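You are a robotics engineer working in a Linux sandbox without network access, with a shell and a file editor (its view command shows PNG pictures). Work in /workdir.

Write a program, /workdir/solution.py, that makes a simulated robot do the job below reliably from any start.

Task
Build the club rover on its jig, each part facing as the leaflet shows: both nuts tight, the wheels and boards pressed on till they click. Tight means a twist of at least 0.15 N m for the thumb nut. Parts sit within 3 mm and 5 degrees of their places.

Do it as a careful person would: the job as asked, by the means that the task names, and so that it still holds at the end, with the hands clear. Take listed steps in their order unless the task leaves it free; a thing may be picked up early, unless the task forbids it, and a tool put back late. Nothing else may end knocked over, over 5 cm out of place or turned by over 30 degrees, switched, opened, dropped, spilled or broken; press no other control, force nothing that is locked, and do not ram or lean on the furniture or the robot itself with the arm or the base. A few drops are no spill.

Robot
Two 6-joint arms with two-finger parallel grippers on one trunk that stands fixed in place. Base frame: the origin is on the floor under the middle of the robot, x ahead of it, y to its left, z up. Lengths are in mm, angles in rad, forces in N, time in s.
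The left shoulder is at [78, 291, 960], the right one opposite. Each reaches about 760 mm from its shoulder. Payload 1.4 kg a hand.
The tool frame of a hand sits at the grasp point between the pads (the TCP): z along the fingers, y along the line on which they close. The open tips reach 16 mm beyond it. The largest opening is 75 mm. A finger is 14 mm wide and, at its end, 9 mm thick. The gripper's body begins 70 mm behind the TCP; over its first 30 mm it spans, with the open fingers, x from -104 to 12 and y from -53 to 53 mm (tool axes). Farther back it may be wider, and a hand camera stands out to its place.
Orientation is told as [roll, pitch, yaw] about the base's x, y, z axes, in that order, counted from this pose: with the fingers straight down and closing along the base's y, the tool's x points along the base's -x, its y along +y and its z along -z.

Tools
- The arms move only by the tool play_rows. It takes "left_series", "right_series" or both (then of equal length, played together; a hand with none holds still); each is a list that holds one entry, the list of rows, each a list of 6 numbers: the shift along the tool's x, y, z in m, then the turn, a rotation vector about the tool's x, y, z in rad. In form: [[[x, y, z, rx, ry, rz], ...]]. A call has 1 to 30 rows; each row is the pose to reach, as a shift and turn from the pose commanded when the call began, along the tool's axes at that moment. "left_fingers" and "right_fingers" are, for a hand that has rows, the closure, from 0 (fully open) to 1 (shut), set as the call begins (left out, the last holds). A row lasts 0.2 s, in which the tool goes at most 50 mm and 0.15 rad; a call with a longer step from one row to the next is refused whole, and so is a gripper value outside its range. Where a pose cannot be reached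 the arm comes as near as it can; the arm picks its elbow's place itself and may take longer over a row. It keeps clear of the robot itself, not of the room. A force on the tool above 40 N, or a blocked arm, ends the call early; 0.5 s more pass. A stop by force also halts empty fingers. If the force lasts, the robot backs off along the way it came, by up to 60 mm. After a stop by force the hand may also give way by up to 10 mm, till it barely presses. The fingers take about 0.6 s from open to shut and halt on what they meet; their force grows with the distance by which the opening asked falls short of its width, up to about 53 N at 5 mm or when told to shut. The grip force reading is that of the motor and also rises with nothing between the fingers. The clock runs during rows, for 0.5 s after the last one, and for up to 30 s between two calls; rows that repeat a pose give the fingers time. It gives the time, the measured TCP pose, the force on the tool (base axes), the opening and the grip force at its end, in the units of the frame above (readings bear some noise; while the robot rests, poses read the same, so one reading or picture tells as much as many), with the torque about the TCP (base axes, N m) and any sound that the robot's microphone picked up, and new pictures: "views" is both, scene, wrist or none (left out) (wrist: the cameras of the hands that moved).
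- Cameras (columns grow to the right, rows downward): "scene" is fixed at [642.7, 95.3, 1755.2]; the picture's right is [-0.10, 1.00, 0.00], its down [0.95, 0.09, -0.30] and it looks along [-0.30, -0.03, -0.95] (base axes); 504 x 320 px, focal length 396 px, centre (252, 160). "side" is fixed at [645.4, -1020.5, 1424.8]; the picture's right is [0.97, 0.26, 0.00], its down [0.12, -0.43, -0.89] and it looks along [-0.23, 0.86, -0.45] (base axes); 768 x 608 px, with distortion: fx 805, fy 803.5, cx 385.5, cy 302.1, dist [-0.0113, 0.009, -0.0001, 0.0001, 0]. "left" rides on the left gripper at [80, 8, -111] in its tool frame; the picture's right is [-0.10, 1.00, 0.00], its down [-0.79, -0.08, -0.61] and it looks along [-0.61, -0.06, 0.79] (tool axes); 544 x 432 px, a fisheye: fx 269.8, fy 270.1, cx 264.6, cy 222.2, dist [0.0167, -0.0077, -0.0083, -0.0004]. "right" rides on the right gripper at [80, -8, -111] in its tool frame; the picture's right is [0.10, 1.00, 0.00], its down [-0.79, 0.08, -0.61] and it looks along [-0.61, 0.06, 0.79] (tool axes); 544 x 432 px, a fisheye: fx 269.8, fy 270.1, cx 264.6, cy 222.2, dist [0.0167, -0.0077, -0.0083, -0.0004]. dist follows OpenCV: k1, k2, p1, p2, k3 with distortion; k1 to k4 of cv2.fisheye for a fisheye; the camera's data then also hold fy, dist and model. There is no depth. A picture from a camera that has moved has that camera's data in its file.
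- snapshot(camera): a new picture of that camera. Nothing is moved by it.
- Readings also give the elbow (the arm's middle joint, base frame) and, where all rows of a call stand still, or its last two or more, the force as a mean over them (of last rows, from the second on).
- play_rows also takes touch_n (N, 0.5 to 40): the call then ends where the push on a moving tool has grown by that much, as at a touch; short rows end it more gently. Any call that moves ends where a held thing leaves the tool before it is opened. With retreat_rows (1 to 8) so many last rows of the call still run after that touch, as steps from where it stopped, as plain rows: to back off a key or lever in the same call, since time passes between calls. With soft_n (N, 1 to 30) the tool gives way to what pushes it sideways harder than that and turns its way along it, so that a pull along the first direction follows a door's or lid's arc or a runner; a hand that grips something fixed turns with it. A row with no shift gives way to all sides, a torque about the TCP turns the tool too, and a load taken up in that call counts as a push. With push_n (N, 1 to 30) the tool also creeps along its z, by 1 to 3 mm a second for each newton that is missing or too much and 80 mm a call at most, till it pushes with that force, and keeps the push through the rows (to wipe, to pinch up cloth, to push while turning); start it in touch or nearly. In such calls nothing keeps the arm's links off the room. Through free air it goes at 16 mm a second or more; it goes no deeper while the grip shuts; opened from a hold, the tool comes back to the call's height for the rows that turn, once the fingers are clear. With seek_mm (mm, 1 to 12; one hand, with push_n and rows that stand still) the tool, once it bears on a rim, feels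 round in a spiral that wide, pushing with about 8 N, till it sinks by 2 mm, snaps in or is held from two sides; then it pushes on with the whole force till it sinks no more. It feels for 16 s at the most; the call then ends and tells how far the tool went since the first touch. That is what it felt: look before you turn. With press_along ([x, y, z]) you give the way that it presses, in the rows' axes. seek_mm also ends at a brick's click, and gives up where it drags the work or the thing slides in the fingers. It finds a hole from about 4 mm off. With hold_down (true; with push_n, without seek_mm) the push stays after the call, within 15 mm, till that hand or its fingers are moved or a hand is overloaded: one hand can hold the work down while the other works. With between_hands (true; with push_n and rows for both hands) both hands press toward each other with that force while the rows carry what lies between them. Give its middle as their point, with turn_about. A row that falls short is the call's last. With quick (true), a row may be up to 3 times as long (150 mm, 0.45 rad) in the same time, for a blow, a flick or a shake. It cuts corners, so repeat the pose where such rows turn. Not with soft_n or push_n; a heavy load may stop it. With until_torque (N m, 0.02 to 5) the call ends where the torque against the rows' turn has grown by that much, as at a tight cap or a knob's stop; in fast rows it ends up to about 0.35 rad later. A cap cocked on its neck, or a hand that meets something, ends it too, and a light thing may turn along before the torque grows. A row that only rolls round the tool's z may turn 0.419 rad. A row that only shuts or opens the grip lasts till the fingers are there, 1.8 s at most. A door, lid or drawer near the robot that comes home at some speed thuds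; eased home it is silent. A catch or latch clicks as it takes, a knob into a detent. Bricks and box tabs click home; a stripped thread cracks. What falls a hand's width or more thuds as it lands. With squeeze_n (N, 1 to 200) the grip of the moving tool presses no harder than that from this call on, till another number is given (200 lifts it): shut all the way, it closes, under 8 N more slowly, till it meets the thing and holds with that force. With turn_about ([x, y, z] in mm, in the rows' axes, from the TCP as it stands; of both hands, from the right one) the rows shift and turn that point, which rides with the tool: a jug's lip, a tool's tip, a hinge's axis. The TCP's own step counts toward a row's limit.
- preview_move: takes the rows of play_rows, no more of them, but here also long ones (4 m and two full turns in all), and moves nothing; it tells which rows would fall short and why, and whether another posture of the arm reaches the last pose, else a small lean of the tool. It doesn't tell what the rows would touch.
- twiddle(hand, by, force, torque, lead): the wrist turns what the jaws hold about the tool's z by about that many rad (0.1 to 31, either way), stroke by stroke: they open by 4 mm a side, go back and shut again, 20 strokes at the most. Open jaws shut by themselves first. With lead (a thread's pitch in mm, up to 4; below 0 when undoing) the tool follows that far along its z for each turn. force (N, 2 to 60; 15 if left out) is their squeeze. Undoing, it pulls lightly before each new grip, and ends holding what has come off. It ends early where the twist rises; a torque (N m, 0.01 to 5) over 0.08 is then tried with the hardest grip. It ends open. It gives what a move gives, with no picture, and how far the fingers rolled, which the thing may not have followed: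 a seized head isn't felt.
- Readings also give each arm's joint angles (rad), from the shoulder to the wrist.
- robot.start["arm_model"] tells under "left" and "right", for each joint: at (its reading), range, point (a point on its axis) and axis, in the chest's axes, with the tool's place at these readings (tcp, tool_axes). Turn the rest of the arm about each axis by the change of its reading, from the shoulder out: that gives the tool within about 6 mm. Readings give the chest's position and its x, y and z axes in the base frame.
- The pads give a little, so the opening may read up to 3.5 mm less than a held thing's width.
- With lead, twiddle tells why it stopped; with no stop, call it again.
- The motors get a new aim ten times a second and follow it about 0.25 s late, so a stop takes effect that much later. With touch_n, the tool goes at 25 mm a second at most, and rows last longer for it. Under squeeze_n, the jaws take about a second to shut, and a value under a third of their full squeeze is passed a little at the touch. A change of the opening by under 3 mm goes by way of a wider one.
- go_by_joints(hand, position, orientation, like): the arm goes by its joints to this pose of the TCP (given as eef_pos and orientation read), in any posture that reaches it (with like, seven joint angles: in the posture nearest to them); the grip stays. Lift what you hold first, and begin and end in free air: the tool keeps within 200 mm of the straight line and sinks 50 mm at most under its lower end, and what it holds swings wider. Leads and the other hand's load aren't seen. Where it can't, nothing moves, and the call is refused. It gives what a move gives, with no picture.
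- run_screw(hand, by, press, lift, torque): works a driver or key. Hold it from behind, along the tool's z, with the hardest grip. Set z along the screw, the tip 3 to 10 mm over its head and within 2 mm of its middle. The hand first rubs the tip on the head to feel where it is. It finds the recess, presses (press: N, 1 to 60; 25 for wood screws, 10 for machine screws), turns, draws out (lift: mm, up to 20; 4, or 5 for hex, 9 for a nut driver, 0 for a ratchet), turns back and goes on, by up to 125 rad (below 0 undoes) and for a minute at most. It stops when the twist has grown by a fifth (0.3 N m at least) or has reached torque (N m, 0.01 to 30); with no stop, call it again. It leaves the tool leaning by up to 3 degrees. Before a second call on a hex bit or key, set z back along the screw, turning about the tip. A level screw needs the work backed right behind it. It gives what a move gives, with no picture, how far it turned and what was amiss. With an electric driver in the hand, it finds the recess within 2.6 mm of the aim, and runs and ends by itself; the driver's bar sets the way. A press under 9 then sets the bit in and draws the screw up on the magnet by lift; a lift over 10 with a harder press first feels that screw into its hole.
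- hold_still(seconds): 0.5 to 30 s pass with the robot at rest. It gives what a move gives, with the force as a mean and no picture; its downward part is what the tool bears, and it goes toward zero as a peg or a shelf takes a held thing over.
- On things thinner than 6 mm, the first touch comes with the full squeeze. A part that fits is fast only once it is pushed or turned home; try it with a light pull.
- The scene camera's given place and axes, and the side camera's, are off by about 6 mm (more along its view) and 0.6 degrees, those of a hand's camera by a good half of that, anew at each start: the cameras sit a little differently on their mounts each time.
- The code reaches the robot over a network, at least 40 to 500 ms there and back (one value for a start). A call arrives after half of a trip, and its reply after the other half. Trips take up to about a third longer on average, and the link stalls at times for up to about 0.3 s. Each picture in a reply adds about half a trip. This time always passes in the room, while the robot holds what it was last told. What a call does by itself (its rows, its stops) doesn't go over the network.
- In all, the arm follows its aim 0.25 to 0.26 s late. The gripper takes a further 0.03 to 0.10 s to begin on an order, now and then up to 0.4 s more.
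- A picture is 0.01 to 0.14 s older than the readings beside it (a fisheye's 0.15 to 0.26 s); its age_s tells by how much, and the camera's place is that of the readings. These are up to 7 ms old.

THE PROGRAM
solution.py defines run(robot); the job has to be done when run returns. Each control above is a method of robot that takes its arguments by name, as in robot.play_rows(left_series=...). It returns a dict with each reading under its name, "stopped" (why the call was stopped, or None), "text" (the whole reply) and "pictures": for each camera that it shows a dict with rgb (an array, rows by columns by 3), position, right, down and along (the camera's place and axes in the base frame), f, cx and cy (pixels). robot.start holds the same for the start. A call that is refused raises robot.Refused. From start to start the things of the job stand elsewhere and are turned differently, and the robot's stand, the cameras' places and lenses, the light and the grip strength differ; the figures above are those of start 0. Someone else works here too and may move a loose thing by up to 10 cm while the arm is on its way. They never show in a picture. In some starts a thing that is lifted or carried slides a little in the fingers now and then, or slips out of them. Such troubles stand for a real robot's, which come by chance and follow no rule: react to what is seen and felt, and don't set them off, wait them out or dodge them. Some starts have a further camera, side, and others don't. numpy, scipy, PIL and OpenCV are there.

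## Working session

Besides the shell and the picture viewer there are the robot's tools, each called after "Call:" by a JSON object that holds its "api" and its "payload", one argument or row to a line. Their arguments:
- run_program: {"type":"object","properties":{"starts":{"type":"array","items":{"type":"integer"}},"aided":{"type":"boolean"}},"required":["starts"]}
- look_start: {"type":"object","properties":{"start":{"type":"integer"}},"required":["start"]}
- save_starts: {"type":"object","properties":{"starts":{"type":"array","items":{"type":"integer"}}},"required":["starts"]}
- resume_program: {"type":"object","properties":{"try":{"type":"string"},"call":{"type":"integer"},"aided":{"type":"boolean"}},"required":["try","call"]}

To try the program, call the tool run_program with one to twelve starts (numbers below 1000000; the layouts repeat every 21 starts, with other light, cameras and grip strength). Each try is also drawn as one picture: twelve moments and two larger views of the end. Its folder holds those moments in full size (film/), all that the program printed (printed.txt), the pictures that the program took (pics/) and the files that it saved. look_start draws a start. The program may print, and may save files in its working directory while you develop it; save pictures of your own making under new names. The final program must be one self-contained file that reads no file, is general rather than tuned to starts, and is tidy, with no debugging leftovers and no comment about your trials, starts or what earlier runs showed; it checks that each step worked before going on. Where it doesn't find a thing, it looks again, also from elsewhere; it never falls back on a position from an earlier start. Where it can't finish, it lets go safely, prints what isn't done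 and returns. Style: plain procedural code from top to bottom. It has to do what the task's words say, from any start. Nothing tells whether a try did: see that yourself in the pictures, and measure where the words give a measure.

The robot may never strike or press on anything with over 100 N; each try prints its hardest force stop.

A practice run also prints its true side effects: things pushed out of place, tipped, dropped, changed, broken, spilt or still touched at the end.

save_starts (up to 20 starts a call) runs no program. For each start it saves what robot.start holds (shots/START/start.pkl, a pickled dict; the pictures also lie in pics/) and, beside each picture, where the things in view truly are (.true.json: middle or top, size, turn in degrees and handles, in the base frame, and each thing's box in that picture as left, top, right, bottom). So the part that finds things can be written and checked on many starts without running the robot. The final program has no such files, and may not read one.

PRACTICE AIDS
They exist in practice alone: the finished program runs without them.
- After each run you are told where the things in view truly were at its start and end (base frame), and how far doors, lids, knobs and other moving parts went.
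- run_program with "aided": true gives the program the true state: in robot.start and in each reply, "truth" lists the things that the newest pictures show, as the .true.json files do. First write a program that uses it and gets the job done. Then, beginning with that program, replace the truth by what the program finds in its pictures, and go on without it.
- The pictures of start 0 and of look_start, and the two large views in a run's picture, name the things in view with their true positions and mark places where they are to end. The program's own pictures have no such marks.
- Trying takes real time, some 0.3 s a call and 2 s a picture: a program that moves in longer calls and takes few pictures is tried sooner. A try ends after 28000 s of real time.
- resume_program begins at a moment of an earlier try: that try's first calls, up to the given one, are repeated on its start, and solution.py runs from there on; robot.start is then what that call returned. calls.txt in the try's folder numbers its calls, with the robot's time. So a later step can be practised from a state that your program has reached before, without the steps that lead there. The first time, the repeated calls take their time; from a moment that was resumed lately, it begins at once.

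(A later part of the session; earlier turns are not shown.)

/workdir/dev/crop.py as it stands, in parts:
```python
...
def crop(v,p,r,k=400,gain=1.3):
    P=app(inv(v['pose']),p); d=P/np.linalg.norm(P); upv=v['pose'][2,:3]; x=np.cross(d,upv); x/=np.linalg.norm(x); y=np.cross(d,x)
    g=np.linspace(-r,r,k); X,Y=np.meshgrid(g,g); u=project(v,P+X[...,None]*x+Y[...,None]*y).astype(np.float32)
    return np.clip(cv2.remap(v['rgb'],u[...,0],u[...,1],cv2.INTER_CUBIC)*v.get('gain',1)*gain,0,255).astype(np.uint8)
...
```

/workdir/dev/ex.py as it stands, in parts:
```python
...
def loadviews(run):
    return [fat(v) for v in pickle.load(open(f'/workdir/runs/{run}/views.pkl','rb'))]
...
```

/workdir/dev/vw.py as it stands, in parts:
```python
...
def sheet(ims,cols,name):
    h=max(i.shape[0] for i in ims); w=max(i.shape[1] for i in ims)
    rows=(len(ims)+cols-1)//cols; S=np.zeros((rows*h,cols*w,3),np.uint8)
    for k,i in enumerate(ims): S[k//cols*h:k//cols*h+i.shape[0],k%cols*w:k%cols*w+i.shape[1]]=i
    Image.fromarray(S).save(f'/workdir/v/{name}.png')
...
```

```bash
cd /workdir/dev; cat ex.py; cat src/i_search.py
```

```text
# experiment helpers: truth-aided starts and logging
from dv import *
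import lib, time
class Spy:
    def __init__(s,r): s.r=r; s.start=r.start; s.Refused=r.Refused; s.last=r.start; s.n=0; s.loud=True
    def __getattr__(s,name):
        def f(**k):
            rep=getattr(s.r,name)(**k); s.n+=1
            if name!='snapshot':
                s.last=rep
                extra=[l for l in rep['text'].split('\n') if l and not l.startswith(('left_','right_','chest','time','stops so far','left joints','right joints','truth'))]
                if extra and s.loud: print(' >>',s.n,[e[:150] for e in extra],end=' ')
            return rep
        return f
VIEWS=[]
_hv=lib.hand_view
def hv(job,arm,p):
    v=_hv(job,arm,p); v.tool=actual(job,arm); v.gap=arm.gap; v.q=arm.q; v.call=job.robot.n; v.ogap=job.arms[OTHER[arm.hand]].gap; v.chassis=job.chassis; v.parts=[(p.name,p.pose) for p in job.parts]; VIEWS.append(v); return v
lib.hand_view=hv
def slim(v):
    return Record(**{**vars(v),'image':None,'rgb':cv2.imencode('.jpg',v.rgb,[cv2.IMWRITE_JPEG_QUALITY,97,cv2.IMWRITE_JPEG_SAMPLING_FACTOR,cv2.IMWRITE_JPEG_SAMPLING_FACTOR_444])[1],'near':[],'nearp':[T for _,T in v.near],'ogap':getattr(v,'ogap',75)})
def fat(v):
    if v.rgb.ndim<3:
        v.rgb=cv2.imdecode(v.rgb,1); P=v.nearp
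        v.near=list(zip([gripper(v.gap),gripper(v.ogap),ROBOT_PLATE],P[::2] if len(P) in(2,5) else P))
    set_gain(v,v.gain); return v
def save():
    pickle.dump([slim(v) for v in VIEWS],open('views.pkl','wb'))
def loadviews(run):
    return [fat(v) for v in pickle.load(open(f'/workdir/runs/{run}/views.pkl','rb'))]
NAMES={'battery holder':'battery holder','motor':'gear motor','clamp':'motor clamp','thumb nut':'thumb nut','wheel':'drive wheel','controller':'controller board','line sensor':'line sensor','sonar':'sonar module'}
def rel(T,H):
    d=to_step(inverse(shift(H[:3,3]))@T@inverse(pose_of(H[:3,:3],(0,0,0)))); return np.r_[d[:3],np.degrees(d[3:])].round(1)
def wrench(job,arm):
    r=job.robot.last; R=job.jig[:3,:3].T; return np.r_[R@np.array(r.get(arm.hand+'_mean force',r[arm.hand+'_wrist_force'])),R@np.array(r[arm.hand+'_wrist_torque'])]
def ckpt(job,name):
    d=dict(leaflet=job.leaflet,jig=job.jig,chassis=job.chassis,setting=job.setting,n=job.robot.n,parts=[{k:[slim(x) for x in v] if k=='views' else v for k,v in vars(p).items() if k in('pose','done','tries','fast','spot','views','plain','origin','turns')} for p in job.parts],
      arms={h:{**vars(a),'held':None if a.held is None else [p is a.held for p in job.parts].index(True)} for h,a in job.arms.items()})
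    pickle.dump(d,open(f'ck_{name}.pkl','wb')); print('CKPT',name,job.robot.n,'t',job.robot.last['time_s'])
def restore(robot,run,name):
    d=pickle.load(open(f'/workdir/runs/{run}/ck_{name}.pkl','rb')); job=Record(robot=Spy(robot) if robot else None,heard=[],clicks=sum(p['done'] for p in d['parts'][6:]),jig=d['jig'],chassis=d.get('chassis',EYE),setting=d.get('setting',SETTING),parts=new_parts(),arms={},leaflet=d.get('leaflet',[shift(x,184,0) for x in (-40,40)]))
    if robot: job.robot.n=d['n']
    for p,e in zip(job.parts,d['parts']): vars(p).update(e); p.views=[fat(v) for v in p.views]
    for h,a in d['arms'].items():
        job.arms[h]=Record(**{'lead':np.zeros(6),**a})
        if a['held'] is not None: job.arms[h].held=job.parts[a['held']]
    return job
def layout(robot):
    T=robot.start['truth']; T=T['things'] if isinstance(T,dict) else T
    c=np.array([t['centre'] for t in T if t['name']=='battery holder'][0])
    return int(np.argmin([norm(c-[t['centre'] for t in things(s) if t['name']=='battery holder'][0]) for s in range(21)]))
def show(T):
    z=T[:3,2]; return f"c{'XYZ'[abs(T[:3,1]).argmax()]} t{np.degrees(np.arccos(-z[2])):.0f}@{np.degrees(np.arctan2(z[1],z[0])):.0f}"
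lib.rel,lib.show,lib.wrench=rel,show,wrench
def trial(robot,which,first=None,early=True):
    import traceback
    job=first or start_job(Spy(robot))
    try:
        if first is None: look_round(job); ckpt(job,'0'); early and fetch_early(job); ckpt(job,'E')
        for k in which:
            try: build_in(job,job.parts[k]); press_again(job)
            except Trouble as e: print('GAVE UP',e); recover(job)
            ckpt(job,str(k+1))
        for arm in job.arms.values():
            with suppress(Trouble): park(job,arm)
    except Exception: traceback.print_exc(file=sys.stdout)
    save(); print('DONE',[(p.name[:8],p.done) for k,p in enumerate(job.parts) if k in which],'t',job.robot.last['time_s'])
    return job
TRACE=[]
_play=lib.play
def play_(job,arm,path,gap=None,**o):
    import inspect
    try: return _play(job,arm,path,gap,**o)
    finally:
        TRACE.append(Record(n=job.robot.n,t=job.robot.last['time_s'],hand=arm.hand,who='<'.join(f.function for f in inspect.stack(0)[1:4]),actual=actual(job,arm),cmd=commanded(job,arm),
            free=true_tool(job,arm,aimed(arm)-arm.lead),gap=arm.gap,w=wrench(job,arm),rows=len(path),q=arm.q,aim=aimed(arm)))
lib.play=play=play_
_save=save
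def save():
    _save(); pickle.dump(TRACE,open('trace.pkl','wb'))
AWK={0:[9,10],1:[9],2:[5],3:[10],5:[5,9],6:[4],8:[10],9:[9,10],10:[8],13:[8,10],14:[8],15:[5,7],16:[0],17:[4],18:[8],20:[8,10]}
def fetchx(robot,which,first=None,rounds=4,early=True):
    import traceback
    job=first or start_job(Spy(robot))
    try:
        if first is None: look_round(job); ckpt(job,'0'); early and fetch_early(job); ckpt(job,'E')
        for k in which:
            part=job.parts[k]
            for n in range(rounds+1):
                try:
                    locate(job,part); print('AT',part.name,part.pose[:3,3].round(),part.pose[2,:3].round(2),'yaw',np.degrees(np.arctan2(part.pose[1,0],part.pose[0,0])).round())
                    ckpt(job,f'{k}_{n}')
                    m=plan_move(job,part)
                    if m is not None and m.final and m.true is None: print('READY',round(m.cost,1)); break
                    if n<rounds: move_part(job,part)
                except Trouble as e:
                    print(e,'; again'); part.tries+=1; recover(job); lose_sight_of(part)
    except Exception: traceback.print_exc(file=sys.stdout)
    save(); print('DONE t',job.robot.last['time_s'])
    return job


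# ---------------------------------------------------------------- searching the bench

SIGHTS = unit(np.array([np.cos(np.arange(200) * 2.39996), np.sin(np.arange(200) * 2.39996), np.tan(np.arcsin(np.linspace(-0.995, 0.995, 200)))]).T)
TONE_CORNER, TONE_STEP, TONE_CELLS, STRAY_SHARE = np.array([-6, -6, 9.2]), 0.2, (72, 56, 29), 1e-5
GLOSS = {"green": 1, "maroon": 1, "teal": 1, "blue": 1, "cell": 0.6, "copper": 0.5, "red": 0.3, "yellow": 0.3, "orange": 0.2, "black": 0.15}
UNKNOWN = model([box("paper", 470, (192, 560), (TABLE, TABLE + 0.1)), box("paper", (-700, -395), (70, 560), (TABLE, TABLE + 0.1)),
                 box("paper", (405, 700), (75, 560), (MAT, MAT + 0.1))], 50)


def view_of(job, target, earlier=()):
    """A close picture of a point, if possible from another side than the earlier ones. None if no hand can get one."""
    options = []
    for arm in job.arms.values():
        q, sights, fars = viewpoints(job, arm, target, (170, 200, 240, 290, 350, 430))
        cost = fars / 110 + 2 * np.maximum(sights[:, 2] + 0.65, 0) + 0.25 * norm(q - arm.q)
        for view in earlier:
            cost += 6 * np.maximum(sights @ unit(target - view.pose[:3, 3]) - 0.7, 0)
        options += [(cost[index], arm, q[index]) for index in np.argsort(cost)[:24:4]]
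    for _, arm, q in sorted(options, key=lambda option: option[0]):
        view = look_from(job, arm, q)
        if view is not None and view.sure:
            return view
    return None


def survey(job, points):
    """Pictures from the hands that show each of these points well, and twice if that can be done."""
    options = []
    for arm in job.arms.values():
        q = np.concatenate([viewpoints(job, arm, point, (250, 310, 390, 480))[0] for point in points[::len(points) // 14 + 1]])
        options += [(arm, row) for row in q[::len(q) // 1500 + 1]]
    cameras = np.concatenate([true_tool(job, arm, np.reshape([q for a, q in options if a is arm], (-1, 6))) @ mount_pose(arm)
                              for arm in job.arms.values()])
    local = carry(inverse(cameras), points)
    across, down = np.arctan2(local[..., 0], local[..., 2]), np.arctan2(local[..., 1], np.hypot(local[..., 0], local[..., 2]))
    steep = np.minimum((cameras[:, None, 2, 3] - MAT) / norm(local) / 0.7, 1)
    worth = (np.hypot(across, down) < 0.82) * (down < -0.15) * (down > -0.62) * steep * np.minimum(330 / norm(local), 1) ** 2
    wanted, chosen, views = np.ones(len(points)), [], []
    while len(chosen) < 14 and (worth @ wanted).max() > 0.016 * len(points) + 0.5:
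        best = (worth @ wanted).argmax()
        chosen.append(options[best])
        wanted *= 1 - 0.75 * worth[best]
        worth *= np.minimum(norm(cameras[:, :3, 3] - cameras[best, :3, 3]) / 120, 1)[:, None]
    while chosen:
        arm, q = chosen.pop(np.argmin([norm(q - arm.q) + 100 * (arm.hand == "right") for arm, q in chosen]))
        views.append(look_from(job, arm, q))
    return [view for view in views if view is not None and view.sure]


def bench_points(middle=(0, 0), radius=1000):
    """Points just above the bench, where a loose part may lie."""
    points = np.mgrid[-420:421:30, -190:171:30, MAT + 10:MAT + 11].reshape(3, -1).T
    return points[norm(points[:, :2] - middle[:2]) < radius]


def find_leaflet(job, views):
    """Finds where the leaflet stands by the pictures on it, which are darker than the paper round them."""
    middles = np.array([(-153, 222), (-50, 215), (50, 132), (168, 142), (-140, 45), (-28, 52), (128, 50)])
    ring = turn(2, np.arange(10) * np.pi / 5)[:, :2, 0]
    flat = (middles[:, None] + np.array([16, 46])[:, None, None, None] * ring).reshape(-1, 2)
    points = carry(shift(0, 0, TABLE) @ turn(0, np.radians(59.5)), np.c_[flat, np.zeros(len(flat))])
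    poses = np.array([shift(x, y, 0) @ turn(2, np.radians(yaw)) for x in range(-120, 121, 5) for y in range(160, 206, 5) for yaw in range(-12, 13, 2)])
    total = np.zeros(len(poses))
    for view in views:
        pixels = project(view, carry(inverse(view.pose) @ poses, points))
        inner, outer = np.split(np.where(in_picture(view, pixels), np.log(sample(view.image, pixels).sum(-1) + 60), np.nan), 2, 1)
        total += np.nan_to_num(np.clip(outer - inner, -0.6, 0.6)).mean(1)
    print("leaflet", poses[total.argmax()][:2, 3], round(np.degrees(poses[total.argmax()][1, 0])), total.max().round(2), np.median(total).round(2))  #dbg
    if total.max() > 0.5 + max(np.median(total), 0):
        job.leaflet = [poses[total.argmax()]]


def tone_cells(tones):
    cells = np.clip((tones - TONE_CORNER) / TONE_STEP, 0, np.array(TONE_CELLS) - 1).astype(int)
    return np.ravel_multi_index(np.moveaxis(cells, -1, 0), TONE_CELLS)


@lru_cache(None)
def tone_shares():
    """How often each paint shows in each cell of tones under changing light, shade and gloss. The last row: anything at all."""
    random, count, shares = np.random.default_rng(0), 20000, []
    for name, (*colour, spread) in PAINTS.items():
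        light = np.exp(random.normal(0, 0.13 * spread ** 2, count)) * np.minimum(random.uniform(0.3, 2.2, count), 1)
        gloss = GLOSS.get(name, 0.02) * 260 * random.random(count) ** 6
        cells = tone_cells(tone(np.minimum(np.outer(light, colour) + gloss[:, None], 255)))
        counts = np.bincount(cells, minlength=np.prod(TONE_CELLS)).reshape(TONE_CELLS) / count
        shares.append(sum(share * gaussian_filter(counts, width / TONE_STEP) for share, width in ((0.7, 0.2), (0.3, 0.5))).ravel())
    return np.float32(shares + [np.mean(shares, 0) + 2 * STRAY_SHARE])


def backdrop(job, view, ways, others):
    """Along a 2-D array of rays: the cells of the picture's tones, how well known things explain them, and how far these are."""
    pixels = project(view, ways)
    cells = tone_cells(tone(sample(view.image, pixels)))
    depth, paint, thing, _ = cast([(UNKNOWN, EYE), (job.setting, EYE)] + others + view.near, view.pose, ways.reshape(-1, 3))
    depth, paint = np.where(thing == 0, 1e4, depth).reshape(cells.shape), np.where(thing == 0, -1, paint).reshape(cells.shape)
    explained = np.max([cv2.dilate(np.uint8(paint == index), np.ones((3, 3))) * tone_shares()[index, cells] for index in np.unique(paint)], 0)
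    return cells, explained, np.where(in_picture(view, pixels), depth, 0)


def evidence(cells, explained, paint):
    """Log of the odds that pixels show a paint rather than what is known to be there."""
    return np.clip(np.log((tone_shares()[paint, cells] + STRAY_SHARE) / (explained + STRAY_SHARE)), -2, 3)


def cluttered(points):
    """Whether points lie among the tools and leads beside the mat."""
    return (np.abs(points[..., 0]) > 410) & (points[..., 1] > 55)


def likely_spots(job, kind, views, others, count):
    """Points just above the bench where the pictures show most of a part's telling colours."""
    grid = np.moveaxis(np.mgrid[-480:481:4, -196:241:4], 0, -1)
    floor = floor_map(job, job.parts)[grid[..., 1] - MAP_CORNER[1], grid[..., 0] - MAP_CORNER[0]]
    points = np.dstack([grid, np.minimum(floor, DECK) + 10])
    total, weights = 0, 0.3
    for view in views:
        local = carry(inverse(view.pose), points)
        cells, explained, depth = backdrop(job, view, unit(local), others)
        weight = (depth > norm(local) - 15) * np.minimum(300 / norm(local), 1.5) ** 3
        odds = np.max([evidence(cells, explained + 0.5 * tone_shares()[-1, cells], PAINT_INDEX[paint]) for paint in kind.telling], 0)
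        total, weights = total + weight * np.maximum(odds, 0) ** 2, weights + weight
    heat, spots = cv2.GaussianBlur(total / weights, (0, 0), kind.radius / 10) * np.where(cluttered(grid), 0.05, 1), []
    job.heat = heat.copy()  #dbg
    while len(spots) < count and (not spots or heat.max() > 0.15 * spots[0][1]):
        spots.append((points[np.unravel_index(heat.argmax(), heat.shape)], heat.max()))
        heat[norm(grid - spots[-1][0][:2]) < 1.3 * kind.radius + 10] = 0
    return [spot for spot, _ in spots]


def appearances(kind):
    """For each direction of sight: evenly spread points on the part as it looks from there, their paints, and its area."""
    if kind.looks is None:
        points, paints, areas = [], [], []
        grid = np.mgrid[-1.3:1.3:44j, -1.3:1.3:44j, 60:61].reshape(3, -1).T
        for sight in SIGHTS:
            axes = Rotation.align_vectors([sight], [UP])[0].as_matrix()
            eye = pose_of(axes, kind.middle - 60 * kind.radius * sight)
            depth, paint, thing, _ = cast([(kind.shape, EYE)], eye, unit(grid))
            seen = np.flatnonzero(thing == 0)
            chosen = seen[(np.arange(110) * 0.618034 % 1 * len(seen)).astype(int)]
            points.append(carry(eye, unit(grid)[chosen] * depth[chosen, None]))
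            paints.append(paint[chosen])
            areas.append(len(seen) * (kind.radius * 2.6 / 43) ** 2)
        kind.looks = np.float32(points), np.array(paints), np.array(areas)
    return kind.looks


def patch_about(job, view, kind, spot, others):
    """The evidence for each of a part's paints round a spot, as a pinhole camera aimed there would see it: a pixel a mm."""
    toward = carry(inverse(view.pose), spot)
    far, half = norm(toward), int(1.3 * kind.radius + 25)
    aim = pose_of(Rotation.align_vectors([toward], [UP])[0].as_matrix(), (0, 0, 0))
    ways = np.moveaxis(np.mgrid[-half:half + 1, -half:half + 1], 0, -1)
    ways = unit(np.dstack([ways, np.full(ways.shape[:2], far)]))
    cells, explained, depth = backdrop(job, view, carry(aim, ways), others)
    odds = np.zeros((len(PAINTS),) + depth.shape, np.float32)
    for paint in {solid.paint for solid in kind.shape.solids}:
        odds[paint] = evidence(cells, explained, paint)
    middle = depth[half - 12:half + 13, half - 12:half + 13]
    return Record(view=view, pose=view.pose @ aim, far=far, half=half, odds=odds, depth=depth * ways[..., 2],
                  worth=(middle > far - 30).mean() / far)


def colour_score(kind, patches, poses):
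    """The evidence for a part at each of these poses, as an area."""
    points, paints, areas = appearances(kind)
    total = 0
    for patch in patches:
        local = np.float32(inverse(patch.pose) @ poses)
        look_ = (local[:, 2, :3] @ SIGHTS.T).argmax(1)
        seen = carry(local, points[look_])
        cells = np.clip(seen[..., :2] * (patch.far / seen[..., 2:]) + patch.half + 0.5, 0, 2 * patch.half).astype(np.int32)
        odds = patch.odds[paints[look_], cells[..., 0], cells[..., 1]] * (seen[..., 2] < patch.depth[cells[..., 0], cells[..., 1]] + 3)
        total = total + odds.mean(1) * areas[look_] * patch.worth
    return total / sum(patch.worth for patch in patches)


def differences(kind, pose, poses):
    """How far a part's outline would have to move from one pose to each of the others."""
    middles = norm(carry(poses, kind.middle[None])[:, 0] - carry(pose, kind.middle))
    cosines = (np.einsum("tij,nij->tn", (pose @ kind.turns)[:, :3, :3], poses[:, :3, :3]).max(0) - 1) / 2
    return middles + kind.radius * np.arccos(np.clip(cosines, -1, 1))


def distinct_best(kind, poses, scores, count, spacing):
    chosen, scores = [], scores.copy()
    while len(chosen) < count and scores.max() > -np.inf:
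        chosen.append(scores.argmax())
        scores[differences(kind, poses[chosen[-1]], poses) < spacing * kind.radius] = -np.inf
    return poses[chosen]


def search_pose(job, part, views, spot, others):
    """The pose near a spot in which a part explains the pictures best, with the fit's quality. None if the spot isn't seen."""
    kind, random = part.kind, np.random.default_rng(0)
    views = sorted(views, key=lambda view: norm(view.pose[:3, 3] - spot))
    views = [view for view in views if in_picture(view, project(view, carry(inverse(view.pose), spot)))][:6]
    patches = sorted((patch_about(job, view, kind, spot, others) for view in views), key=lambda patch: -patch.worth)[:4]
    patches = [patch for patch in patches if patch.worth > 1e-3]
    if not patches:
        return None
    lying = np.array([turn(2, yaw) @ rest.pose for rest in kind.rests for yaw in np.radians(np.arange(0, 360, 15))])
    poses = np.tile(EYE, (5000, 1, 1))
    poses[:, :3, :3] = Rotation.random(len(poses), random_state=1).as_matrix()
    poses[:2500, :3, :3] = lying[np.arange(2500) % len(lying), :3, :3]
    poses[:, :3, 3] = spot + random.normal(0, 2 + kind.radius / 6, (len(poses), 3)) - poses[:, :3, :3] @ kind.middle
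    poses[:, 2, 3] -= clearance(floor_map(job, job.parts), poses, kind.shape.corners[::2])
    poses = distinct_best(kind, poses, colour_score(kind, patches, poses), 32, 0.5)
    for size in np.geomspace(1, 0.15, 12):
        nudges = np.tile(EYE, (len(poses), int(900 / len(poses)), 1, 1))
        steps = random.normal(0, size, nudges[:, 1:].shape[:2] + (6,)) * (3, 3, 3, 0.16, 0.16, 0.16)
        nudges[:, 1:, :3, :3] = Rotation.from_rotvec(steps[..., 3:].reshape(-1, 3)).as_matrix().reshape(steps.shape[:2] + (3, 3))
        nudges[:, 1:, :3, 3] = steps[..., :3]
        tried = poses[:, None] @ shift(kind.middle) @ nudges @ shift(-kind.middle)
        scores = colour_score(kind, patches, tried.reshape(-1, 4, 4)).reshape(tried.shape[:2])
        poses = distinct_best(kind, tried[np.arange(len(tried)), scores.argmax(1)], scores.max(1), max(4, int(0.8 * len(tried))), 0.4)
    scene, fits = [(job.setting, EYE)] + others, []
    for pose in poses:
        found = fit_edges(kind.shape, pose, [patch.view for patch in patches], scene, (3, 3, 3, 0.15, 0.15, 0.15), (4, 2), shift(kind.middle))
        found.colour = colour_score(kind, patches, found.pose[None])[0] / appearances(kind)[2].mean()
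        found.quality, found.views = found.score * max(found.colour, 0), [patch.view for patch in patches]
        fits.append(found)
    job.fits = fits  #dbg
    best = max(fits, key=lambda found: found.quality)
    rivals = [found.quality for found in fits if differences(kind, best.pose, found.pose[None])[0] > 0.5 * kind.radius]
    best.lead = best.quality / max(rivals + [0.01])
    return best


def presence(job, part, pose, view):
    """How well one picture shows a part at a pose: the share of it that is in sight, of its outline that is found, and its colours' evidence."""
    kind = part.kind
    patch = patch_about(job, view, kind, carry(pose, kind.middle), known_parts(job, part))
    patch.worth = 1
    edges = fit_edges(kind.shape, pose, [view], surroundings(job, part), (0.5, 0.5, 0.5, 0.01, 0.01, 0.01), (2,), shift(kind.middle))
    colour = colour_score(kind, [patch], pose[None])[0]
    patch.odds[:] = 1
    in_sight = colour_score(kind, [patch], pose[None])[0]
    patch.depth[:] = np.inf
    return in_sight / colour_score(kind, [patch], pose[None])[0], edges.score, colour / (in_sight + 1)


def convincing(found):
    return found is not None and (found.score > 0.33 and found.colour > 0.6 or found.score > 0.43 and found.colour > 0.3)


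def look_closely(job, part, spot, views):
    """Takes close pictures of a spot from several sides, until they show the part there or show that it isn't."""
    close, found = [], None
    for count in range(4):
        close += [view for view in [view_of(job, spot, close)] if view is not None]
        if count:
            found = search_pose(job, part, close + views, spot, known_parts(job, part))
            print(" closely", part.name, spot.round(), found and np.round([found.score, found.colour, found.lead], 2))  #dbg
            if found is None or found.quality < 0.1 * count or (convincing(found) and found.lead > 1.15):
                break
            spot = carry(found.pose, part.kind.middle)
    return found


def note_place(job, part, found):
    part.pose = refit_lying(job, part, found.pose, found.views, (3, 2)).pose
    part.views, part.spot = found.views, carry(part.pose, part.kind.middle)
    part.plain = found.lead > 1.3 and found.quality > 0.55 and (part.kind in (WHEEL, CLAMP) or laid_flat(job, part, part.pose) is not None)


def find_part(job, part, views):
    """Looks for a part in these pictures, and has a closer look where they leave doubt. Tells whether it was found."""
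    others, doubtful = known_parts(job, part), []
    for spot in likely_spots(job, part.kind, views, others, 3):
        found = search_pose(job, part, views, spot, others)
        convincing(found) or print(" find", part.name, spot.round(), found and np.round([found.score, found.colour, found.lead], 2))  #dbg
        if convincing(found):
            note_place(job, part, found)
            return True
        doubtful.append(spot)
    for spot in doubtful:
        found = look_closely(job, part, spot, views)
        if convincing(found):
            note_place(job, part, found)
            return True
    return False


def find_parts(job, views):
    """Finds the parts that have no pose. Of two alike, the one that lies farther left is to go on the left."""
    for kind in (MOTOR, CLAMP, BATTERY, LINE_SENSOR, WHEEL, CONTROLLER, SONAR, NUT):
        missing = [part for part in job.parts if part.kind is kind and part.pose is None]
        if all([find_part(job, part, views) for part in missing]) and len(missing) == 2 and missing[0].spot[0] > missing[1].spot[0]:
            first, second = [{key: vars(part)[key] for key in ("pose", "views", "spot", "plain")} for part in missing]
            vars(missing[0]).update(second)
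            vars(missing[1]).update(first)


def locate(job, part):
    """Makes sure of how a loose part lies. If it isn't where it was, it is sought round about, then on the whole bench."""
    if part.pose is not None and part.plain:
        return
    for radius in (0, 140, 1000, 1000)[0 if part.spot is not None else 2:]:
        if radius:
            part.pose = None
            views = survey(job, bench_points(UP if part.spot is None else part.spot, radius))
            if not find_part(job, part, views):
                continue
        found = look_closely(job, part, part.spot, part.views)
        if convincing(found):
            return note_place(job, part, found)
    part.pose = None
    raise Trouble(f"the {part.name} is nowhere to be seen")


def lose_sight_of(part):
    """What was known about a part's pose no longer holds."""
    part.views, part.plain = [], False
    if part.pose is not None:
        part.spot = carry(part.pose, part.kind.middle)
```

```bash
cd /workdir; grep -n "CKPT\|##\|trying\|GAVE\|close\|refit" runs/056_start426/log.txt | cut -c1-220 | sed -n 1,70p
```

```text
2:CKPT 0 30 t 65.2
3:CKPT E 30 t 65.2
4: closely battery holder [-252. -175.  757.] [  0.61   2.2  134.65]
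5:## battery holder left 32.0 cY t25@-178 cX t30@90 2.6 t 101.6
6: refit 0.63 [1.   0.63 2.11] True [-0.2  0.1  0.   0.1 -0.4 -0.3] close [ 0.3 -0.6  0. ]  gap 30.6 32.0
12:CKPT 1 58 t 150.6
13:## left motor left 18.8 cX t30@90 cX t30@90 2.4 t 150.6
14: refit 0.63 [0.99 0.65 2.34] True [-0.3  0.2 -0.3 -0.  -0.  -0.2] close [0.2 0.1 0.1]  gap 17.4 18.8
20:CKPT 2 80 t 186.6
21:## right motor right 18.8 cX t0@59 cX t0@95 1.5 t 186.6
22: refit 0.57 [1.   0.56 2.39] True [-0.1  0.4 -0.2 -0.   0.  -0.1] close [ 0.1 -0.3  0.2]  gap 17.6 18.8
28:CKPT 3 103 t 235.1
29:## clamp left 22 cY t25@-180 cX t66@82 6.6 t 235.1
30: refit 0.6 [1.   0.69 2.92] True [-0.1  0.   0.2  1.1 -0.1 -0.1] close [ 0.2 -0.9 -0.5]  gap 20.6 22
31:## over to 22 cX t57@-119 cY t35@180
35: close [-0.1 -0.3  0.7]  gap 20.6 22
44:CKPT 4 157 t 345.7
45:## left thumb nut left 24.0 cY t53@135 LOOSE 0.1 9.8 t 345.7
46: refit 0.74 [0.78 0.69 1.92] True [-0.  -0.2  0.1  0.   0.  -1.2] close [-1.4  0.9  2.4] 0.3  close [-2.3  2.9  2.1] -0.7  close [ 0.2 -0.1  1.9] 1.9  close [-1.3  1.3  1.7] 0.8 the fingers fall short of the left thum
47: closely left thumb nut [-377.   11.  747.] [0.78 2.14 1.51]
48:## left thumb nut left 24.0 cY t53@136 LOOSE 0.7 9.2 t 395.9
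49: refit 0.7 [0.6  0.53 2.24] True [-0.  -0.  -0.  -0.   0.  -0.3] close [-1.1  0.3  1. ] 3.1 gap 0.1 24.0
50:the left thumb nut is not between the fingers; trying again
51: closely left thumb nut [-377.   14.  746.] [0.63 1.57 1.26]
52:## left thumb nut left 24.0 cX t55@125 LOOSE -1.6 11.1 t 431.5
53: refit 0.66 [0.89 0.68 1.96] True [-0.5  0.7 -0.6 -2.6  0.6 -1. ]a pose is out of the left arm's reach; trying again
54: closely left thumb nut [-384.   21.  746.] [0.72 2.4  1.34]
55:## left thumb nut left 24.0 cX t55@123 LOOSE -2.0 11.9 t 460.4
56: refit 0.65 [0.89 0.7  1.78] True [ 0.  -0.3  0.1 -0.   0.  -0.4] close [ 0.1 -0.4  3.7] -1.2  close [-3.3  2.2 10.2] -5.3  close [-2.4  0.7  6.9] -1.6  >> 225 ['stopped in row 3 (left hand): the force on the tool pas
57: >> 230 ['left hand out of reach, approached as far as the arm can: row 1 (row 1: the arm is stretched; short by 0.0 mm and 0.052 rad)']  [anew 0.04 0.37 85 [ 8.07 14.49  6.32 -0.03  0.01  0.01]] closely left thumb nu
58: closely left thumb nut [-387.   20.  745.] [0.39 0.56 1.14]
59: closely left thumb nut [-381.   17.  747.] [0.55 0.75 1.15]
60:## left thumb nut left 24.0 cY t54@131 LOOSE -0.3 10.8 t 515.0
61: refit 0.39 [0.8  0.64 2.01] True [-0.1 -0.1  0.   0.  -0.  -0.3] close [-0.5  0.5  0.4] 3.1 gap 0.0 24.0
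62:the left thumb nut is not between the fingers; trying again
63: closely left thumb nut [-383.   18.  747.] [0.78 2.34 1.8 ]
64:## left thumb nut left 24.0 cX t56@125 LOOSE -0.5 11.1 t 555.0
65: refit 0.64 [1.   0.19 1.57] True [-0.1  0.  -0.   0.   0.   0.3] close [-1.1  0.6  5.7] -1.4  close [-1.6  1.   4.1] -0.4  close [-1.3 -0.3  2. ] 2.0  close [-0.4  1.6  5.1] -1.4 the fingers fall short of the left th
66: closely left thumb nut [-387.   22.  747.] [0.76 2.36 1.62]
67:## left thumb nut left 24.0 cX t59@106 LOOSE -0.3 11.0 t 606.0
68: refit 0.69 [1.   0.64 1.3 ] True [ 0.1 -0.  -0.1 -0.   0.   0.4] close [-3.7 -0.8  2.5] 1.5  close [-3.5  0.2  3.4] 0.3  close [-2.1 -0.9  3.1] 0.8  close [-3.8  0.7  4.1] -0.6 the fingers fall short of the left thum
69:GAVE UP the left thumb nut could not be built in
70:CKPT 5 310 t 658.2
71: closely right thumb nut [-176.   -6.  756.] [0.78 2.65 1.24]
72:## right thumb nut left 22.7 cX t35@110 cX t35@90 1.9 t 669.4
73: refit 0.75 [1.   0.71 1.9 ] True [-0.   0.1 -0.2 -0.   0.   2.2] close [ 1.2 -1.1 -3.2]  gap 21.4 22.7
79:## tighten right cY t20@-138 144 t 719.2
82:CKPT 6 403 t 924.8
83:## left wheel left 16 cX t58@90 cX t45@90 6.8 t 924.8
84: refit 0.78 [0.92 0.75 1.37] True [-0.3  0.1  0.3  0.9  0.6  0.1] close [-0.7  0.  -0.4]  gap 15.4 16
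90:CKPT 7 433 t 973.9
91:## sonar right 21.0 cY t10@173 LIFT 0.8 t 973.9
92: refit 0.48 [0.88 0.68 2.51] True [-0.   0.   0.2 -0.  -0.  -0.2] close [1.  0.5 0.8]  gap 19.4 21.0
95:## right wheel right 56 cY t14@-177 cY t21@-136 1.4 t 1008.0
96: refit 0.66 [0.95 0.72 1.95] True [-0.3 -0.1  0.5 -0.2  0.2 -0.4] close [ 0.3 -1.  -0.1]  gap 54.4 56
114:CKPT 8 554 t 1165.7
115: closely controller [ 177. -163.  757.] [0.49 2.12 2.81]
116:## controller left 52.0 cX t2@101 cY t15@-179 2.5 t 1180.1
117: refit 0.55 [1.   0.67 2.37] True [ 0.1 -0.1 -0.1  0.  -0.2 -0. ] close [ 0.1  1.  -0. ]  gap 50.5 52.0
123:CKPT 9 579 t 1219.1
124:## line sensor right 28.7 cX t10@114 cX t10@-120 5.2 t 1219.1
125: refit 0.59 [1.   0.64 1.84] True [-0.2 -0.   0.  -0.  -0.  -0. ] close [-1.  -0.6 -0.2]  gap 27.7 28.7
127: closely line sensor [135. -23. 764.] [0.59 2.41 4.1 ]
128:## line sensor left 28.7 cX t10@60 cY t10@-179 1.0 t 1261.2
129: refit 0.61 [1.   0.71 2.14] True [ 0.2 -0.1  0.   0.   0.   0.2] close [-0.4 -0.7 -0.9]  gap 27.6 28.7
139:CKPT 10 646 t 1342.2
140: closely sonar [ 120. -104.  758.] [0.54 2.94 1.6 ]
141:## sonar left 21.0 cY t0@27 cZ t62@24 7.4 t 1355.9
142: refit 0.56 [1.   0.67 2.32] True [ 0.1  0.1 -0.1  0.  -0.  -0.1] close [-0.1 -1.  -0.4]  gap 19.7 21.0
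143:## over to 13.4 cX t32@173 cY t10@-180
```

```bash
cd /workdir/dev; grep -n -i "nut" src/c_parts.py src/c_models.py; cat src/c_models.py | sed -n 1,76p; cat src/g_clear.py; cat dv.py pl.py
```

```text
src/c_parts.py:31:def nut_solids():
src/c_parts.py:161:NUT = new_kind("thumb nut", nut_solids(), "brass", [(1, 22.7, 0, [(0, 0, 3), (0, 0, 5)]), (0, 22.7, 2.5, [(0, 0, 0.5)])], round_about=2)
src/c_parts.py:185:    parts += [part(NUT, shift(side * STUD[0], STUD[1], DECK + 37.4), 10, 4, side=side) for side in SIDES]


# ---------------------------------------------------------------- the bench, the chassis and the gripper

TABLE, MAT, DECK = 740.0, 750.0, 773.6
SIDES = (-1, 1)
STUD = (27.3, 56.15)
STUD_TOP, SOCKET_TOP = DECK + 40.3, DECK + 8.4
BATTERY_BAY, MOTOR_BAY = (0.0, 47.75), (46.55, 46.2)
CONTROLLER_SOCKET, SONAR_SOCKET, LINE_SOCKET = (18.16, -20.8), (0.0, -59.1), (0.0, -80.3)


def frame(paint, x, y, z, wall):
    return [box(paint, (x[0], x[0] + wall), y, z), box(paint, (x[1] - wall, x[1]), y, z),
            box(paint, (x[0] + wall, x[1] - wall), (y[0], y[0] + wall), z),
            box(paint, (x[0] + wall, x[1] - wall), (y[1] - wall, y[1]), z)]


def socket(x, y, width, length):
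    return [box("socket", about(x, width), about(y, length), (DECK, SOCKET_TOP)),
            box("slot", about(x, width - 4.9), about(y, length - 4.9), (SOCKET_TOP, SOCKET_TOP + 0.02))]


def chassis_solids():
    walls = (DECK, DECK + 5.5)
    solids = [box("blue", 120, 172, (DECK - 1.8, DECK))]
    solids += frame("white", (-19, 19), about(BATTERY_BAY[1], 64.3), walls, 2.37)
    solids += socket(*SONAR_SOCKET, 15.9, 7.3) + socket(*LINE_SOCKET, 26.05, 7.3)
    for side in SIDES:
        stud = (side * STUD[0], STUD[1])
        solids += frame("white", about(side * MOTOR_BAY[0], 24.9), about(MOTOR_BAY[1], 71.35), walls, 2.37)
        solids += socket(side * CONTROLLER_SOCKET[0], CONTROLLER_SOCKET[1], 7.3, 44.05)
        solids += [rod("stud", 2, stud, (DECK, 7.6), (DECK + 22.4, 7.6), sides=12),
                   rod("steel", 2, stud, (DECK + 22.4, 4.7), (STUD_TOP, 4.7), sides=12)]
    return solids


def bench_solids():
    """The table, both work boards and the wooden blocks that are fixed to the green one."""
    block = 765.5
    solids = [box("table", 1240, (-204.3, 620), (TABLE - 30, TABLE)),
              box("wood", 720, (-164.9, 144.9), (TABLE, MAT - 0.02)), box("mat", 712.5, (-161.1, 141.1), (MAT - 1, MAT)),
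              box("wood", (366.2, 606), (65.9, 486), (TABLE, MAT - 0.02)), box("navy", (370, 602), (69.7, 482), (MAT - 1, MAT)),
              box("paper", (-346.2, -245.5), (-159.3, -144.8), (MAT, MAT + 0.2)),
              box("wood", about(260.4, 89), (-79.6, 99.8), (MAT, block))]
    for x, y, width, length in ((242.2, 61.2, 2.6, 41.3), (278.6, 61.2, 2.6, 41.3), (260.4, -9.5, 10.8, 2.6), (260.4, -71.7, 20.8, 2.6)):
        solids.append(box("slot", about(x, width), about(y, length), (block, block + 0.02)))
    for side in SIDES:
        solids += [box("wood", about(side * 64.85, 7.5), (-49.8, -15.4), (MAT, 772.7)),
                   box("wood", about(side * 47.8, 14.4), (87, 92.3), (MAT, 772.3)),
                   box("wood", about(side * 48.7, 12.3), (-93.5, -88.2), (MAT, 772.7)),
                   box("wood", about(side * 48, 14.8), 172, (MAT, 771.6)),
                   box("wood", about(side * 160.8, 29.4), about(65.5, 58.2), (MAT, 760.2)),
                   box("wood", about(-260.8 + side * 35.1, 7.4), about(-80, 39.4), (MAT, 757.8))]
    return solids


def finger_solids(gap):
    """Both fingers in the tool's frame. Each section: z, x from and to, thickness at both of these."""
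    sections = ((15.5, -4.6, 5.8, 2.7, 2.7), (6.3, -13.6, 6.1, 3.4, 4.3), (-12, -26.8, 6.3, 4, 7.3), (-38.4, -60, 6.3, 4, 18.3))
    solids = []
    for side in SIDES:
        rings = [[(x, side * (gap / 2 + y), z) for x, y in ((back, 0), (front, 0), (front, thick), (back, thin))]
                 for z, back, front, thin, thick in sections]
        solids += [loft("grey", near, far) for near, far in zip(rings, rings[1:])]
    return solids


def gripper(gap):
    bases = [box("grey", (-97, 7), about(side * (gap / 2 + 11), 24), (-62, -38.4)) for side in SIDES]
    return model(finger_solids(gap) + bases + [box("grey", (-104, 12), 130, (-111, -62))], 20)


BENCH = model(bench_solids(), 3)
CHASSIS = model(chassis_solids(), 2)
SETTING = model(BENCH.solids + CHASSIS.solids, 3)


# ---------------------------------------------------------------- keeping clear

STANDOFF = 35.0
MAP_CORNER, MAP_SIZE = np.array([-700, -620]), (1400, 1100)
PLATE_FRONT = 178.0
ROBOT_PLATE = model([box("grey", (-200, PLATE_FRONT), 930, (794, 858))] + [
    rod("grey", 2, ARM_FOOT[hand][:2], (858, 130), (1010, 130), sides=8) for hand in HANDS], 50)
STUD_ROOM = model([rod("steel", 2, (side * STUD[0], STUD[1]), (DECK, 13), (STUD_TOP + 1, 13), sides=8) for side in SIDES], 50)
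LEAFLET = model([box("paper", 432, (7 * n - 3, 200), (TABLE, TABLE + 12 * n + 12)) for n in range(23)], 50)
WRIST_MOTOR = rod("grey", 0, (0, 74), (-100, 64), (-70, 64), (-40, 64), sides=8)
CLUTTER = model([box("black", (400, 640), (75, 500), (TABLE, 800)), box("black", (-520, -385), (85, 300), (TABLE, 753))], 50)


def heights_of(job, things, without):
    """Heights of these things and of the parts, a cell a millimetre."""
    things = things + [(part.kind.shape, part.pose) for part in job.parts if part.pose is not None and not any(part is p for p in without)]
    tops = [carry(pose, solid.corners) for shape, pose in things for solid in shape.solids]
    heights = np.full(MAP_SIZE[::-1], TABLE, np.float32)
    for corners in sorted(tops, key=lambda corners: corners[:, 2].max()):
        outline_ = cv2.convexHull(np.round(corners[:, :2] - MAP_CORNER).astype(np.int32))
        cv2.fillConvexPoly(heights, outline_, float(max(TABLE, corners[:, 2].max())))
    return heights


def floor_map(job, without):
    """Heights of what a part may lie on."""
    return heights_of(job, [(job.setting, EYE)], without)


def height_map(job, without=()):
    """Heights of all that a hand must stay above: exactly, with a small margin and with a wider one."""
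    things = [(job.setting, EYE), (STUD_ROOM, job.chassis), (CLUTTER, EYE), (ROBOT_PLATE, inverse(job.jig))]
    heights = heights_of(job, things + [(LEAFLET, pose) for pose in job.leaflet], without)
    return [cv2.dilate(heights, np.ones((size, size))) for size in (1, 7, 25)]


def clearance(heights, poses, points):
    """Least height above the map of points that ride on each pose."""
    places = carry(poses.astype(np.float32), points.astype(np.float32))
    cells = np.clip((places[..., :2] - MAP_CORNER + 0.5).astype(np.int32), 0, np.array(MAP_SIZE) - 1)
    return (places[..., 2] - heights[cells[..., 1], cells[..., 0]]).min(-1)


def wrist_room(job, arm, q, heights):
    """Least height above the map of the wrist's motor, which stands out behind the hand."""
    wrists = stand_pose(job, arm, arm.errors) @ link_poses(arm.hand, q + joint_errors(q, arm.errors))[2]
    return clearance(heights, wrists, WRIST_MOTOR.corners)


def opening_for(width):
    return min(75.0, width + 14)


def reach_cost(job, arm, tools, maps):
    q, room = solve(job, arm, tools)
    room[room > 0] *= wrist_room(job, arm, q[room > 0], maps[1]) > 10
    return np.where(room > 0.045, 0.06 / np.maximum(room, 0.01), np.inf)


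def grasp_table(job, arm, grasps, poses, maps, slack, lift):
    """The cost of each grasp on a part at each of these poses (infinite: it can't be had), and the tool's poses.

    The fingers need `slack` of room on each side, and the hand must also reach the pose shifted by `lift`.
    """
    tools = poses[:, None] @ grasps.poses
    cost = np.where(tools[..., 2, 2] < -0.45, grasps.costs + 1 + tools[..., 2, 2], np.inf)
    for change in (lambda t: t, lambda t: shift(lift) @ t, lambda t: t @ shift(0, 0, -STANDOFF)):
        left = np.isfinite(cost)
        cost[left] += reach_cost(job, arm, change(tools[left]), maps) / 3
    for width in np.unique(grasps.widths):
        for points, tight, wide, need in hand_hull(width, slack):
            left = np.isfinite(cost) & (grasps.widths == width)
            if left.any():
                cost[left] += np.where(clearance(maps[tight], tools[left], points) > need, 0, np.inf)
                left &= np.isfinite(cost)
                cost[left] += np.clip(1 - clearance(maps[wide], tools[left], points) / (4 * need), 0, 1) * 0.7
    return cost, tools


@lru_cache(None)
def hand_hull(width, slack):
    """Points on the gripper's body and on its fingers, each with the maps to check them on and the room they need."""
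    gap = min(75, width + 2 * slack)
    return (body_points(gap), 1, 2, 3), (np.r_[pad_points(gap), pad_points(width, False)[:30]], 0, 1, 1)


def grasp_costs(job, arm, grasps, poses, maps, slack=5, lift=(0, 0, 25)):
    """For each grasp its least cost on a part at any of these poses, and the part's pose that gives it."""
    cost = grasp_table(job, arm, grasps, poses, maps, slack, lift)[0]
    return cost.min(0), poses[cost.argmin(0)]
# dev helpers on top of lib
from lib import *
import pickle, sys
from vw import sheet, lab, up, load
from tab import things, frame
np.set_printoptions(precision=2,suppress=True,linewidth=170)
def board(s):
    o,a,R=frame(things(s%21)); a=np.round(a/(np.pi/4))*np.pi/4
    return shift(np.round(o))@turn(2,a)
def truth(s,name):
    B=board(s); out=[]
    for t in things(s):
        if t['name']==name: out.append((carry(inverse(B),np.array(t['centre'],float)),np.radians(t['yaw'])-np.arctan2(B[1,0],B[0,0]),t['tilt']))
    return sorted(out,key=lambda o:o[0][0])
def crop(v,p,r,k=400,scene=(),only=None,gain=1.15):
    P=carry(inverse(v.pose),np.asarray(p,float)); D=norm(P); d=P/D; x=unit(np.cross(d,v.pose[2,:3])); y=np.cross(d,x)
    g=np.linspace(-r,r,k); X,Y=np.meshgrid(g,g); u=project(v,P+X[...,None]*x+Y[...,None]*y).astype(np.float32)
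    im=np.clip(cv2.remap(v.rgb,u,None,cv2.INTER_CUBIC)*v.gain*gain,0,255).astype(np.uint8); scene=list(scene)
    for j,(S,T) in enumerate(scene):
        if only is not None and j not in only: continue
        R=rays(v,outline(v,S,T,scene[:j]+scene[j+1:]+v.near)[1]); R=R[R@d>.2]; R=R*(D/(R@d))[:,None]
        for a,b in zip(R@x,R@y): cv2.circle(im,(int((a+r)/(2*r)*(k-1)*8),int((b+r)/(2*r)*(k-1)*8)),7,(255,0,255),-1,cv2.LINE_AA,3)
    return im
def full(v,scene=(),k=1,only=None):
    im=np.clip(v.rgb*v.gain,0,255).astype(np.uint8); im=up(im,k); scene=list(scene)
    for j,(S,T) in enumerate(scene):
        if only is not None and j not in only: continue
        for u in outline(v,S,T,scene[:j]+scene[j+1:]+v.near)[1]: cv2.circle(im,tuple(np.round(((u+.5)*k-.5)*8).astype(int)),5,(255,0,255),-1,cv2.LINE_AA,3)
    return im[::-1,::-1].copy() if v.fisheye else im
def refine(build,par,free,obs,reaches=(4,3,2,2),spread=(3,3,3,.03,.03,.03),step=1.5,psig=2.):
    """obs: Record(view,T,g,others)"""
    par=dict(par); p0=np.array([par[k] for k in free]); h=np.array([.1,.1,.1,.001,.001,.001]); steps=[from_step(e) for e in np.diag(h)]
    groups=sorted({o.g for o in obs}); nf=len(free); B=lambda p:build(Record(**p))
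    for reach in reaches:
        S=model(B(par),step); seen=[edge_candidates(o.view,S,o.T,o.others,reach) for o in obs]
        dS=[(model(B({**par,k:par[k]+.05}),step,S.counts).points-S.points)/.05 for k in free]; pts=S.points.copy()
        for sigma in np.geomspace(reach*0.6,0.5,5):
            N=nf+6*len(groups); H=np.diag(np.r_[np.full(nf,1/psig**2),np.tile(1/np.array(spread)**2,len(groups))]); b=np.zeros(N); b[:nf]=(p0-[par[k] for k in free])/psig**2; rs=[];ws=[]
            for o,(i,u,n,pos,power) in zip(obs,seen):
                v=o.view; A=inverse(v.pose)@o.T; X=pts[i]; u0=project(v,carry(A,X)); g=groups.index(o.g)
                J=np.stack([((project(v,carry(A,X+d[i]*.05))-u0)*n).sum(1)/.05 for d in dS]+[((project(v,carry(A@e,X))-u0)*n).sum(1)/hh for e,hh in zip(steps,h)],1)
                r,w=pull_of_edges(((u0-u)*n).sum(1),pos,power,sigma); rs.append(r);ws.append(w); w=w/sigma**2; ix=np.r_[np.arange(nf),nf+6*g+np.arange(6)]
                H[np.ix_(ix,ix)]+=J.T@(J*w[:,None]); b[ix]+=J.T@(w*r)
            x=np.linalg.solve(H,b)
            for k,d,e in zip(free,dS,x): par[k]+=e; pts+=d*e
            for o in obs: g=groups.index(o.g); o.T=o.T@from_step(x[nf+6*g:nf+6*g+6])
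    sd=np.sqrt(np.diag(np.linalg.inv(H))); rs,ws=np.concatenate(rs),np.concatenate(ws)
    print('rms',np.sqrt((ws*rs**2).sum()/ws.sum()).round(2),'inl',ws.mean().round(2),', '.join(f'{k}={par[k]:.1f}'+(f'(±{s:.1f})' if s>.25 else '') for k,s in zip(free,sd)))
    return par
def colours(obs,S):
    acc={}; names=list(PAINTS)
    for o in obs:
        v=o.view; c=project(v,carry(inverse(v.pose)@o.T,S.corners)); lo,hi=np.maximum(c.min(0),0).astype(int),np.minimum(c.max(0),[543,431]).astype(int)
        if (hi<=lo+2).any(): continue
        U=np.stack(np.meshgrid(np.arange(lo[0],hi[0]),np.arange(lo[1],hi[1])),-1)
        _,paint,thing,_=cast([(S,o.T)]+o.others+v.near,v.pose,rays(v,U.reshape(-1,2))); paint=np.where((thing==0)&in_picture(v,U.reshape(-1,2)),paint,-1).reshape(U.shape[:2]).astype(np.float32)
        ok=(cv2.erode(paint,np.ones((3,3)))==cv2.dilate(paint,np.ones((3,3))))
        for p in np.unique(paint[ok]):
            if p>=0: acc.setdefault(names[int(p)],[]).append(v.image[lo[1]:hi[1],lo[0]:hi[0]][ok&(paint==p)])
    for k,a in acc.items():
        a=np.concatenate(a); t=tone(a); print(k,len(a),np.median(a,0).round().astype(int),'sd',(1.48*np.median(abs(t-np.median(t,0)),0)).round(1),end='; ')
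    print()
def oldviews():
    V=pickle.load(open('/workdir/dev/V.pkl','rb')); out={}
    for run,vs in V.items():
        for (i,h),p in vs.items():
            v=new_view(p,shift(0,0,-1)@p['pose']); set_gain(v,p['gain']*[82/80,118/120,1.01]); v.hand=h; v.gap=p['gap']; v.score=p['score']; out[run[:3]+run[9:],i,h[0]]=v
    return out
def newviews(f='V2.pkl'):
    V=pickle.load(open('/workdir/dev/'+f,'rb'))
    for v in V.values(): set_gain(v,v.gain)
    return {k:v for k,v in V.items() if v.sure}
from ex import *
import glob,time
RUN={int(d.split('start')[1])%21:d.split('/')[-1] for d in sorted(glob.glob('/workdir/runs/039_*')+glob.glob('/workdir/runs/040_*'))}
LEAF=pickle.load(open('/workdir/dev/leaf.pkl','rb'))
def job_for(s):
    job=restore(None,RUN[s],'L') if s in RUN else restore(None,{2:'037_start2',7:'038_start7',12:'038_start12'}[s],'0')
    job.leaflet=LEAF.get(s,job.leaflet)
    for a in job.arms.values(): a.q=REST[a.hand].copy(); a.aim=tool_pose(a.hand,a.q)
    return job
def desc(m):
    if m is None: return 'NONE'

    if m.true: return f'{m.cost:.1f} LOOSE {m.arm.hand[0].upper()}{m.width:.0f}/{m.true.width:.0f} {show(m.start@m.grasp)} {apart(m.grasp,m.true.grasp)[1]:.0f}deg'
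    o=f"{getattr(m,'cost',0):.1f} {m.arm.hand[0].upper()}{m.width:.0f} {show(m.start@m.grasp)}"
    if not hasattr(m,'goal'): return o+' LIFT'
    return o+f'>{show(m.goal@m.grasp)}'+(' OVER '+desc(m.taker) if getattr(m,'taker',None) else '' if m.final else ' LAY')
if __name__=='__main__':
  ks=eval(sys.argv[1])
  for s in eval(sys.argv[2]):
    job=job_for(s)
    for k,p in enumerate(job.parts):
        if k in ks and p.pose is not None:
            t=time.time(); m=plan_move(job,p) or plan_fetch(job,p)
            if m is None or m.cost>5 or len(ks)<4: print(s,k,p.name,desc(m),f'{time.time()-t:.0f}s',flush=True)
        p.pose=p.home
```

```bash
cd /workdir; ls runs/056_start426 runs/056_start426/pics | head -40; ls runs/056_start426/film; sed -n 150,175p runs/056_start426/calls.txt | cut -c1-200
```

```text
runs/056_start426:
calls.txt
ck_0.pkl
ck_1.pkl
ck_10.pkl
ck_11.pkl
ck_2.pkl
ck_3.pkl
ck_4.pkl
ck_5.pkl
ck_6.pkl
ck_7.pkl
ck_8.pkl
ck_9.pkl
ck_E.pkl
film
film.png
log.txt
pics
printed.txt
solution.py
trace.pkl
views.pkl

runs/056_start426/pics:
000_left.json
000_left.png
000_right.json
000_right.png
000_scene.json
000_scene.png
000_side.json
000_side.png
008_left.json
008_left.png
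010_left.json
010_left.png
013_left.json
013_left.png
015_left.json
00_0s.png
01_46s.png
02_116s.png
03_169s.png
04_234s.png
05_335s.png
06_479s.png
07_663s.png
08_914s.png
09_1070s.png
10_1250s.png
11_1448s.png
150 338.7 s play_rows
151 340.0 s play_rows
152 341.2 s play_rows
153 342.8 s play_rows
154 344.2 s play_rows
155 345.7 s play_rows
156 346.5 s snapshot
157 347.5 s snapshot
158 358.4 s play_rows
159 359.1 s snapshot
160 361.8 s play_rows
161 364.1 s play_rows
162 365.3 s play_rows
163 366.6 s play_rows
164 367.9 s play_rows
165 369.1 s play_rows
166 370.4 s play_rows
167 371.7 s play_rows
168 372.9 s play_rows
169 374.2 s play_rows
170 375.5 s play_rows
171 376.8 s play_rows
172 378.0 s play_rows
173 379.3 s play_rows
174 380.6 s play_rows
175 381.9 s play_rows
```

```bash
cd /workdir/dev; sed -n 28,40p src/c_parts.py; cat > t55.py <<'E'
from ex import *
V=loadviews('056_start426')
vs=[v for v in V if 157<v.call<200]
print([(v.call,v.hand) for v in vs])
ims=[crop(v,(-377,11,747),60,400) for v in vs[:6]]
sheet(ims,3,'a')
E
export OMP_NUM_THREADS=1 OPENBLAS_NUM_THREADS=1; python3 t55.py
```

```text
    return [box("red", 108, 22, 8)] + [rod("hole", 2, (side * 27.1, 0), (-4.02, 6.3), (4.02, 6.3), sides=12) for side in SIDES]


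def nut_solids():
    return [rod("brass", 2, (0, 0), (-2, 22.7), (6.4, 22.7), (7, 21.5), sides=24), rod("brass", 2, (0, 0), (-7, 13), (-2, 13)),
            rod("bore", 2, (0, 0), (-7.02, 5.5), (7.02, 5.5), sides=10)]


def wheel_solids():
    return [rod("black", 0, (0, 0), (-8, 52), (-6, 56), (6, 56), (8, 52), sides=32),
            rod("orange", 0, (0, 0), (0, 41.7), (8.02, 41.7), sides=24), rod("hub", 0, (0, 0), (-8.02, 41.4), (0, 41.4), sides=24)]


[(159, 'left'), (182, 'left'), (184, 'left'), (186, 'left'), (196, 'left'), (198, 'left')]
```

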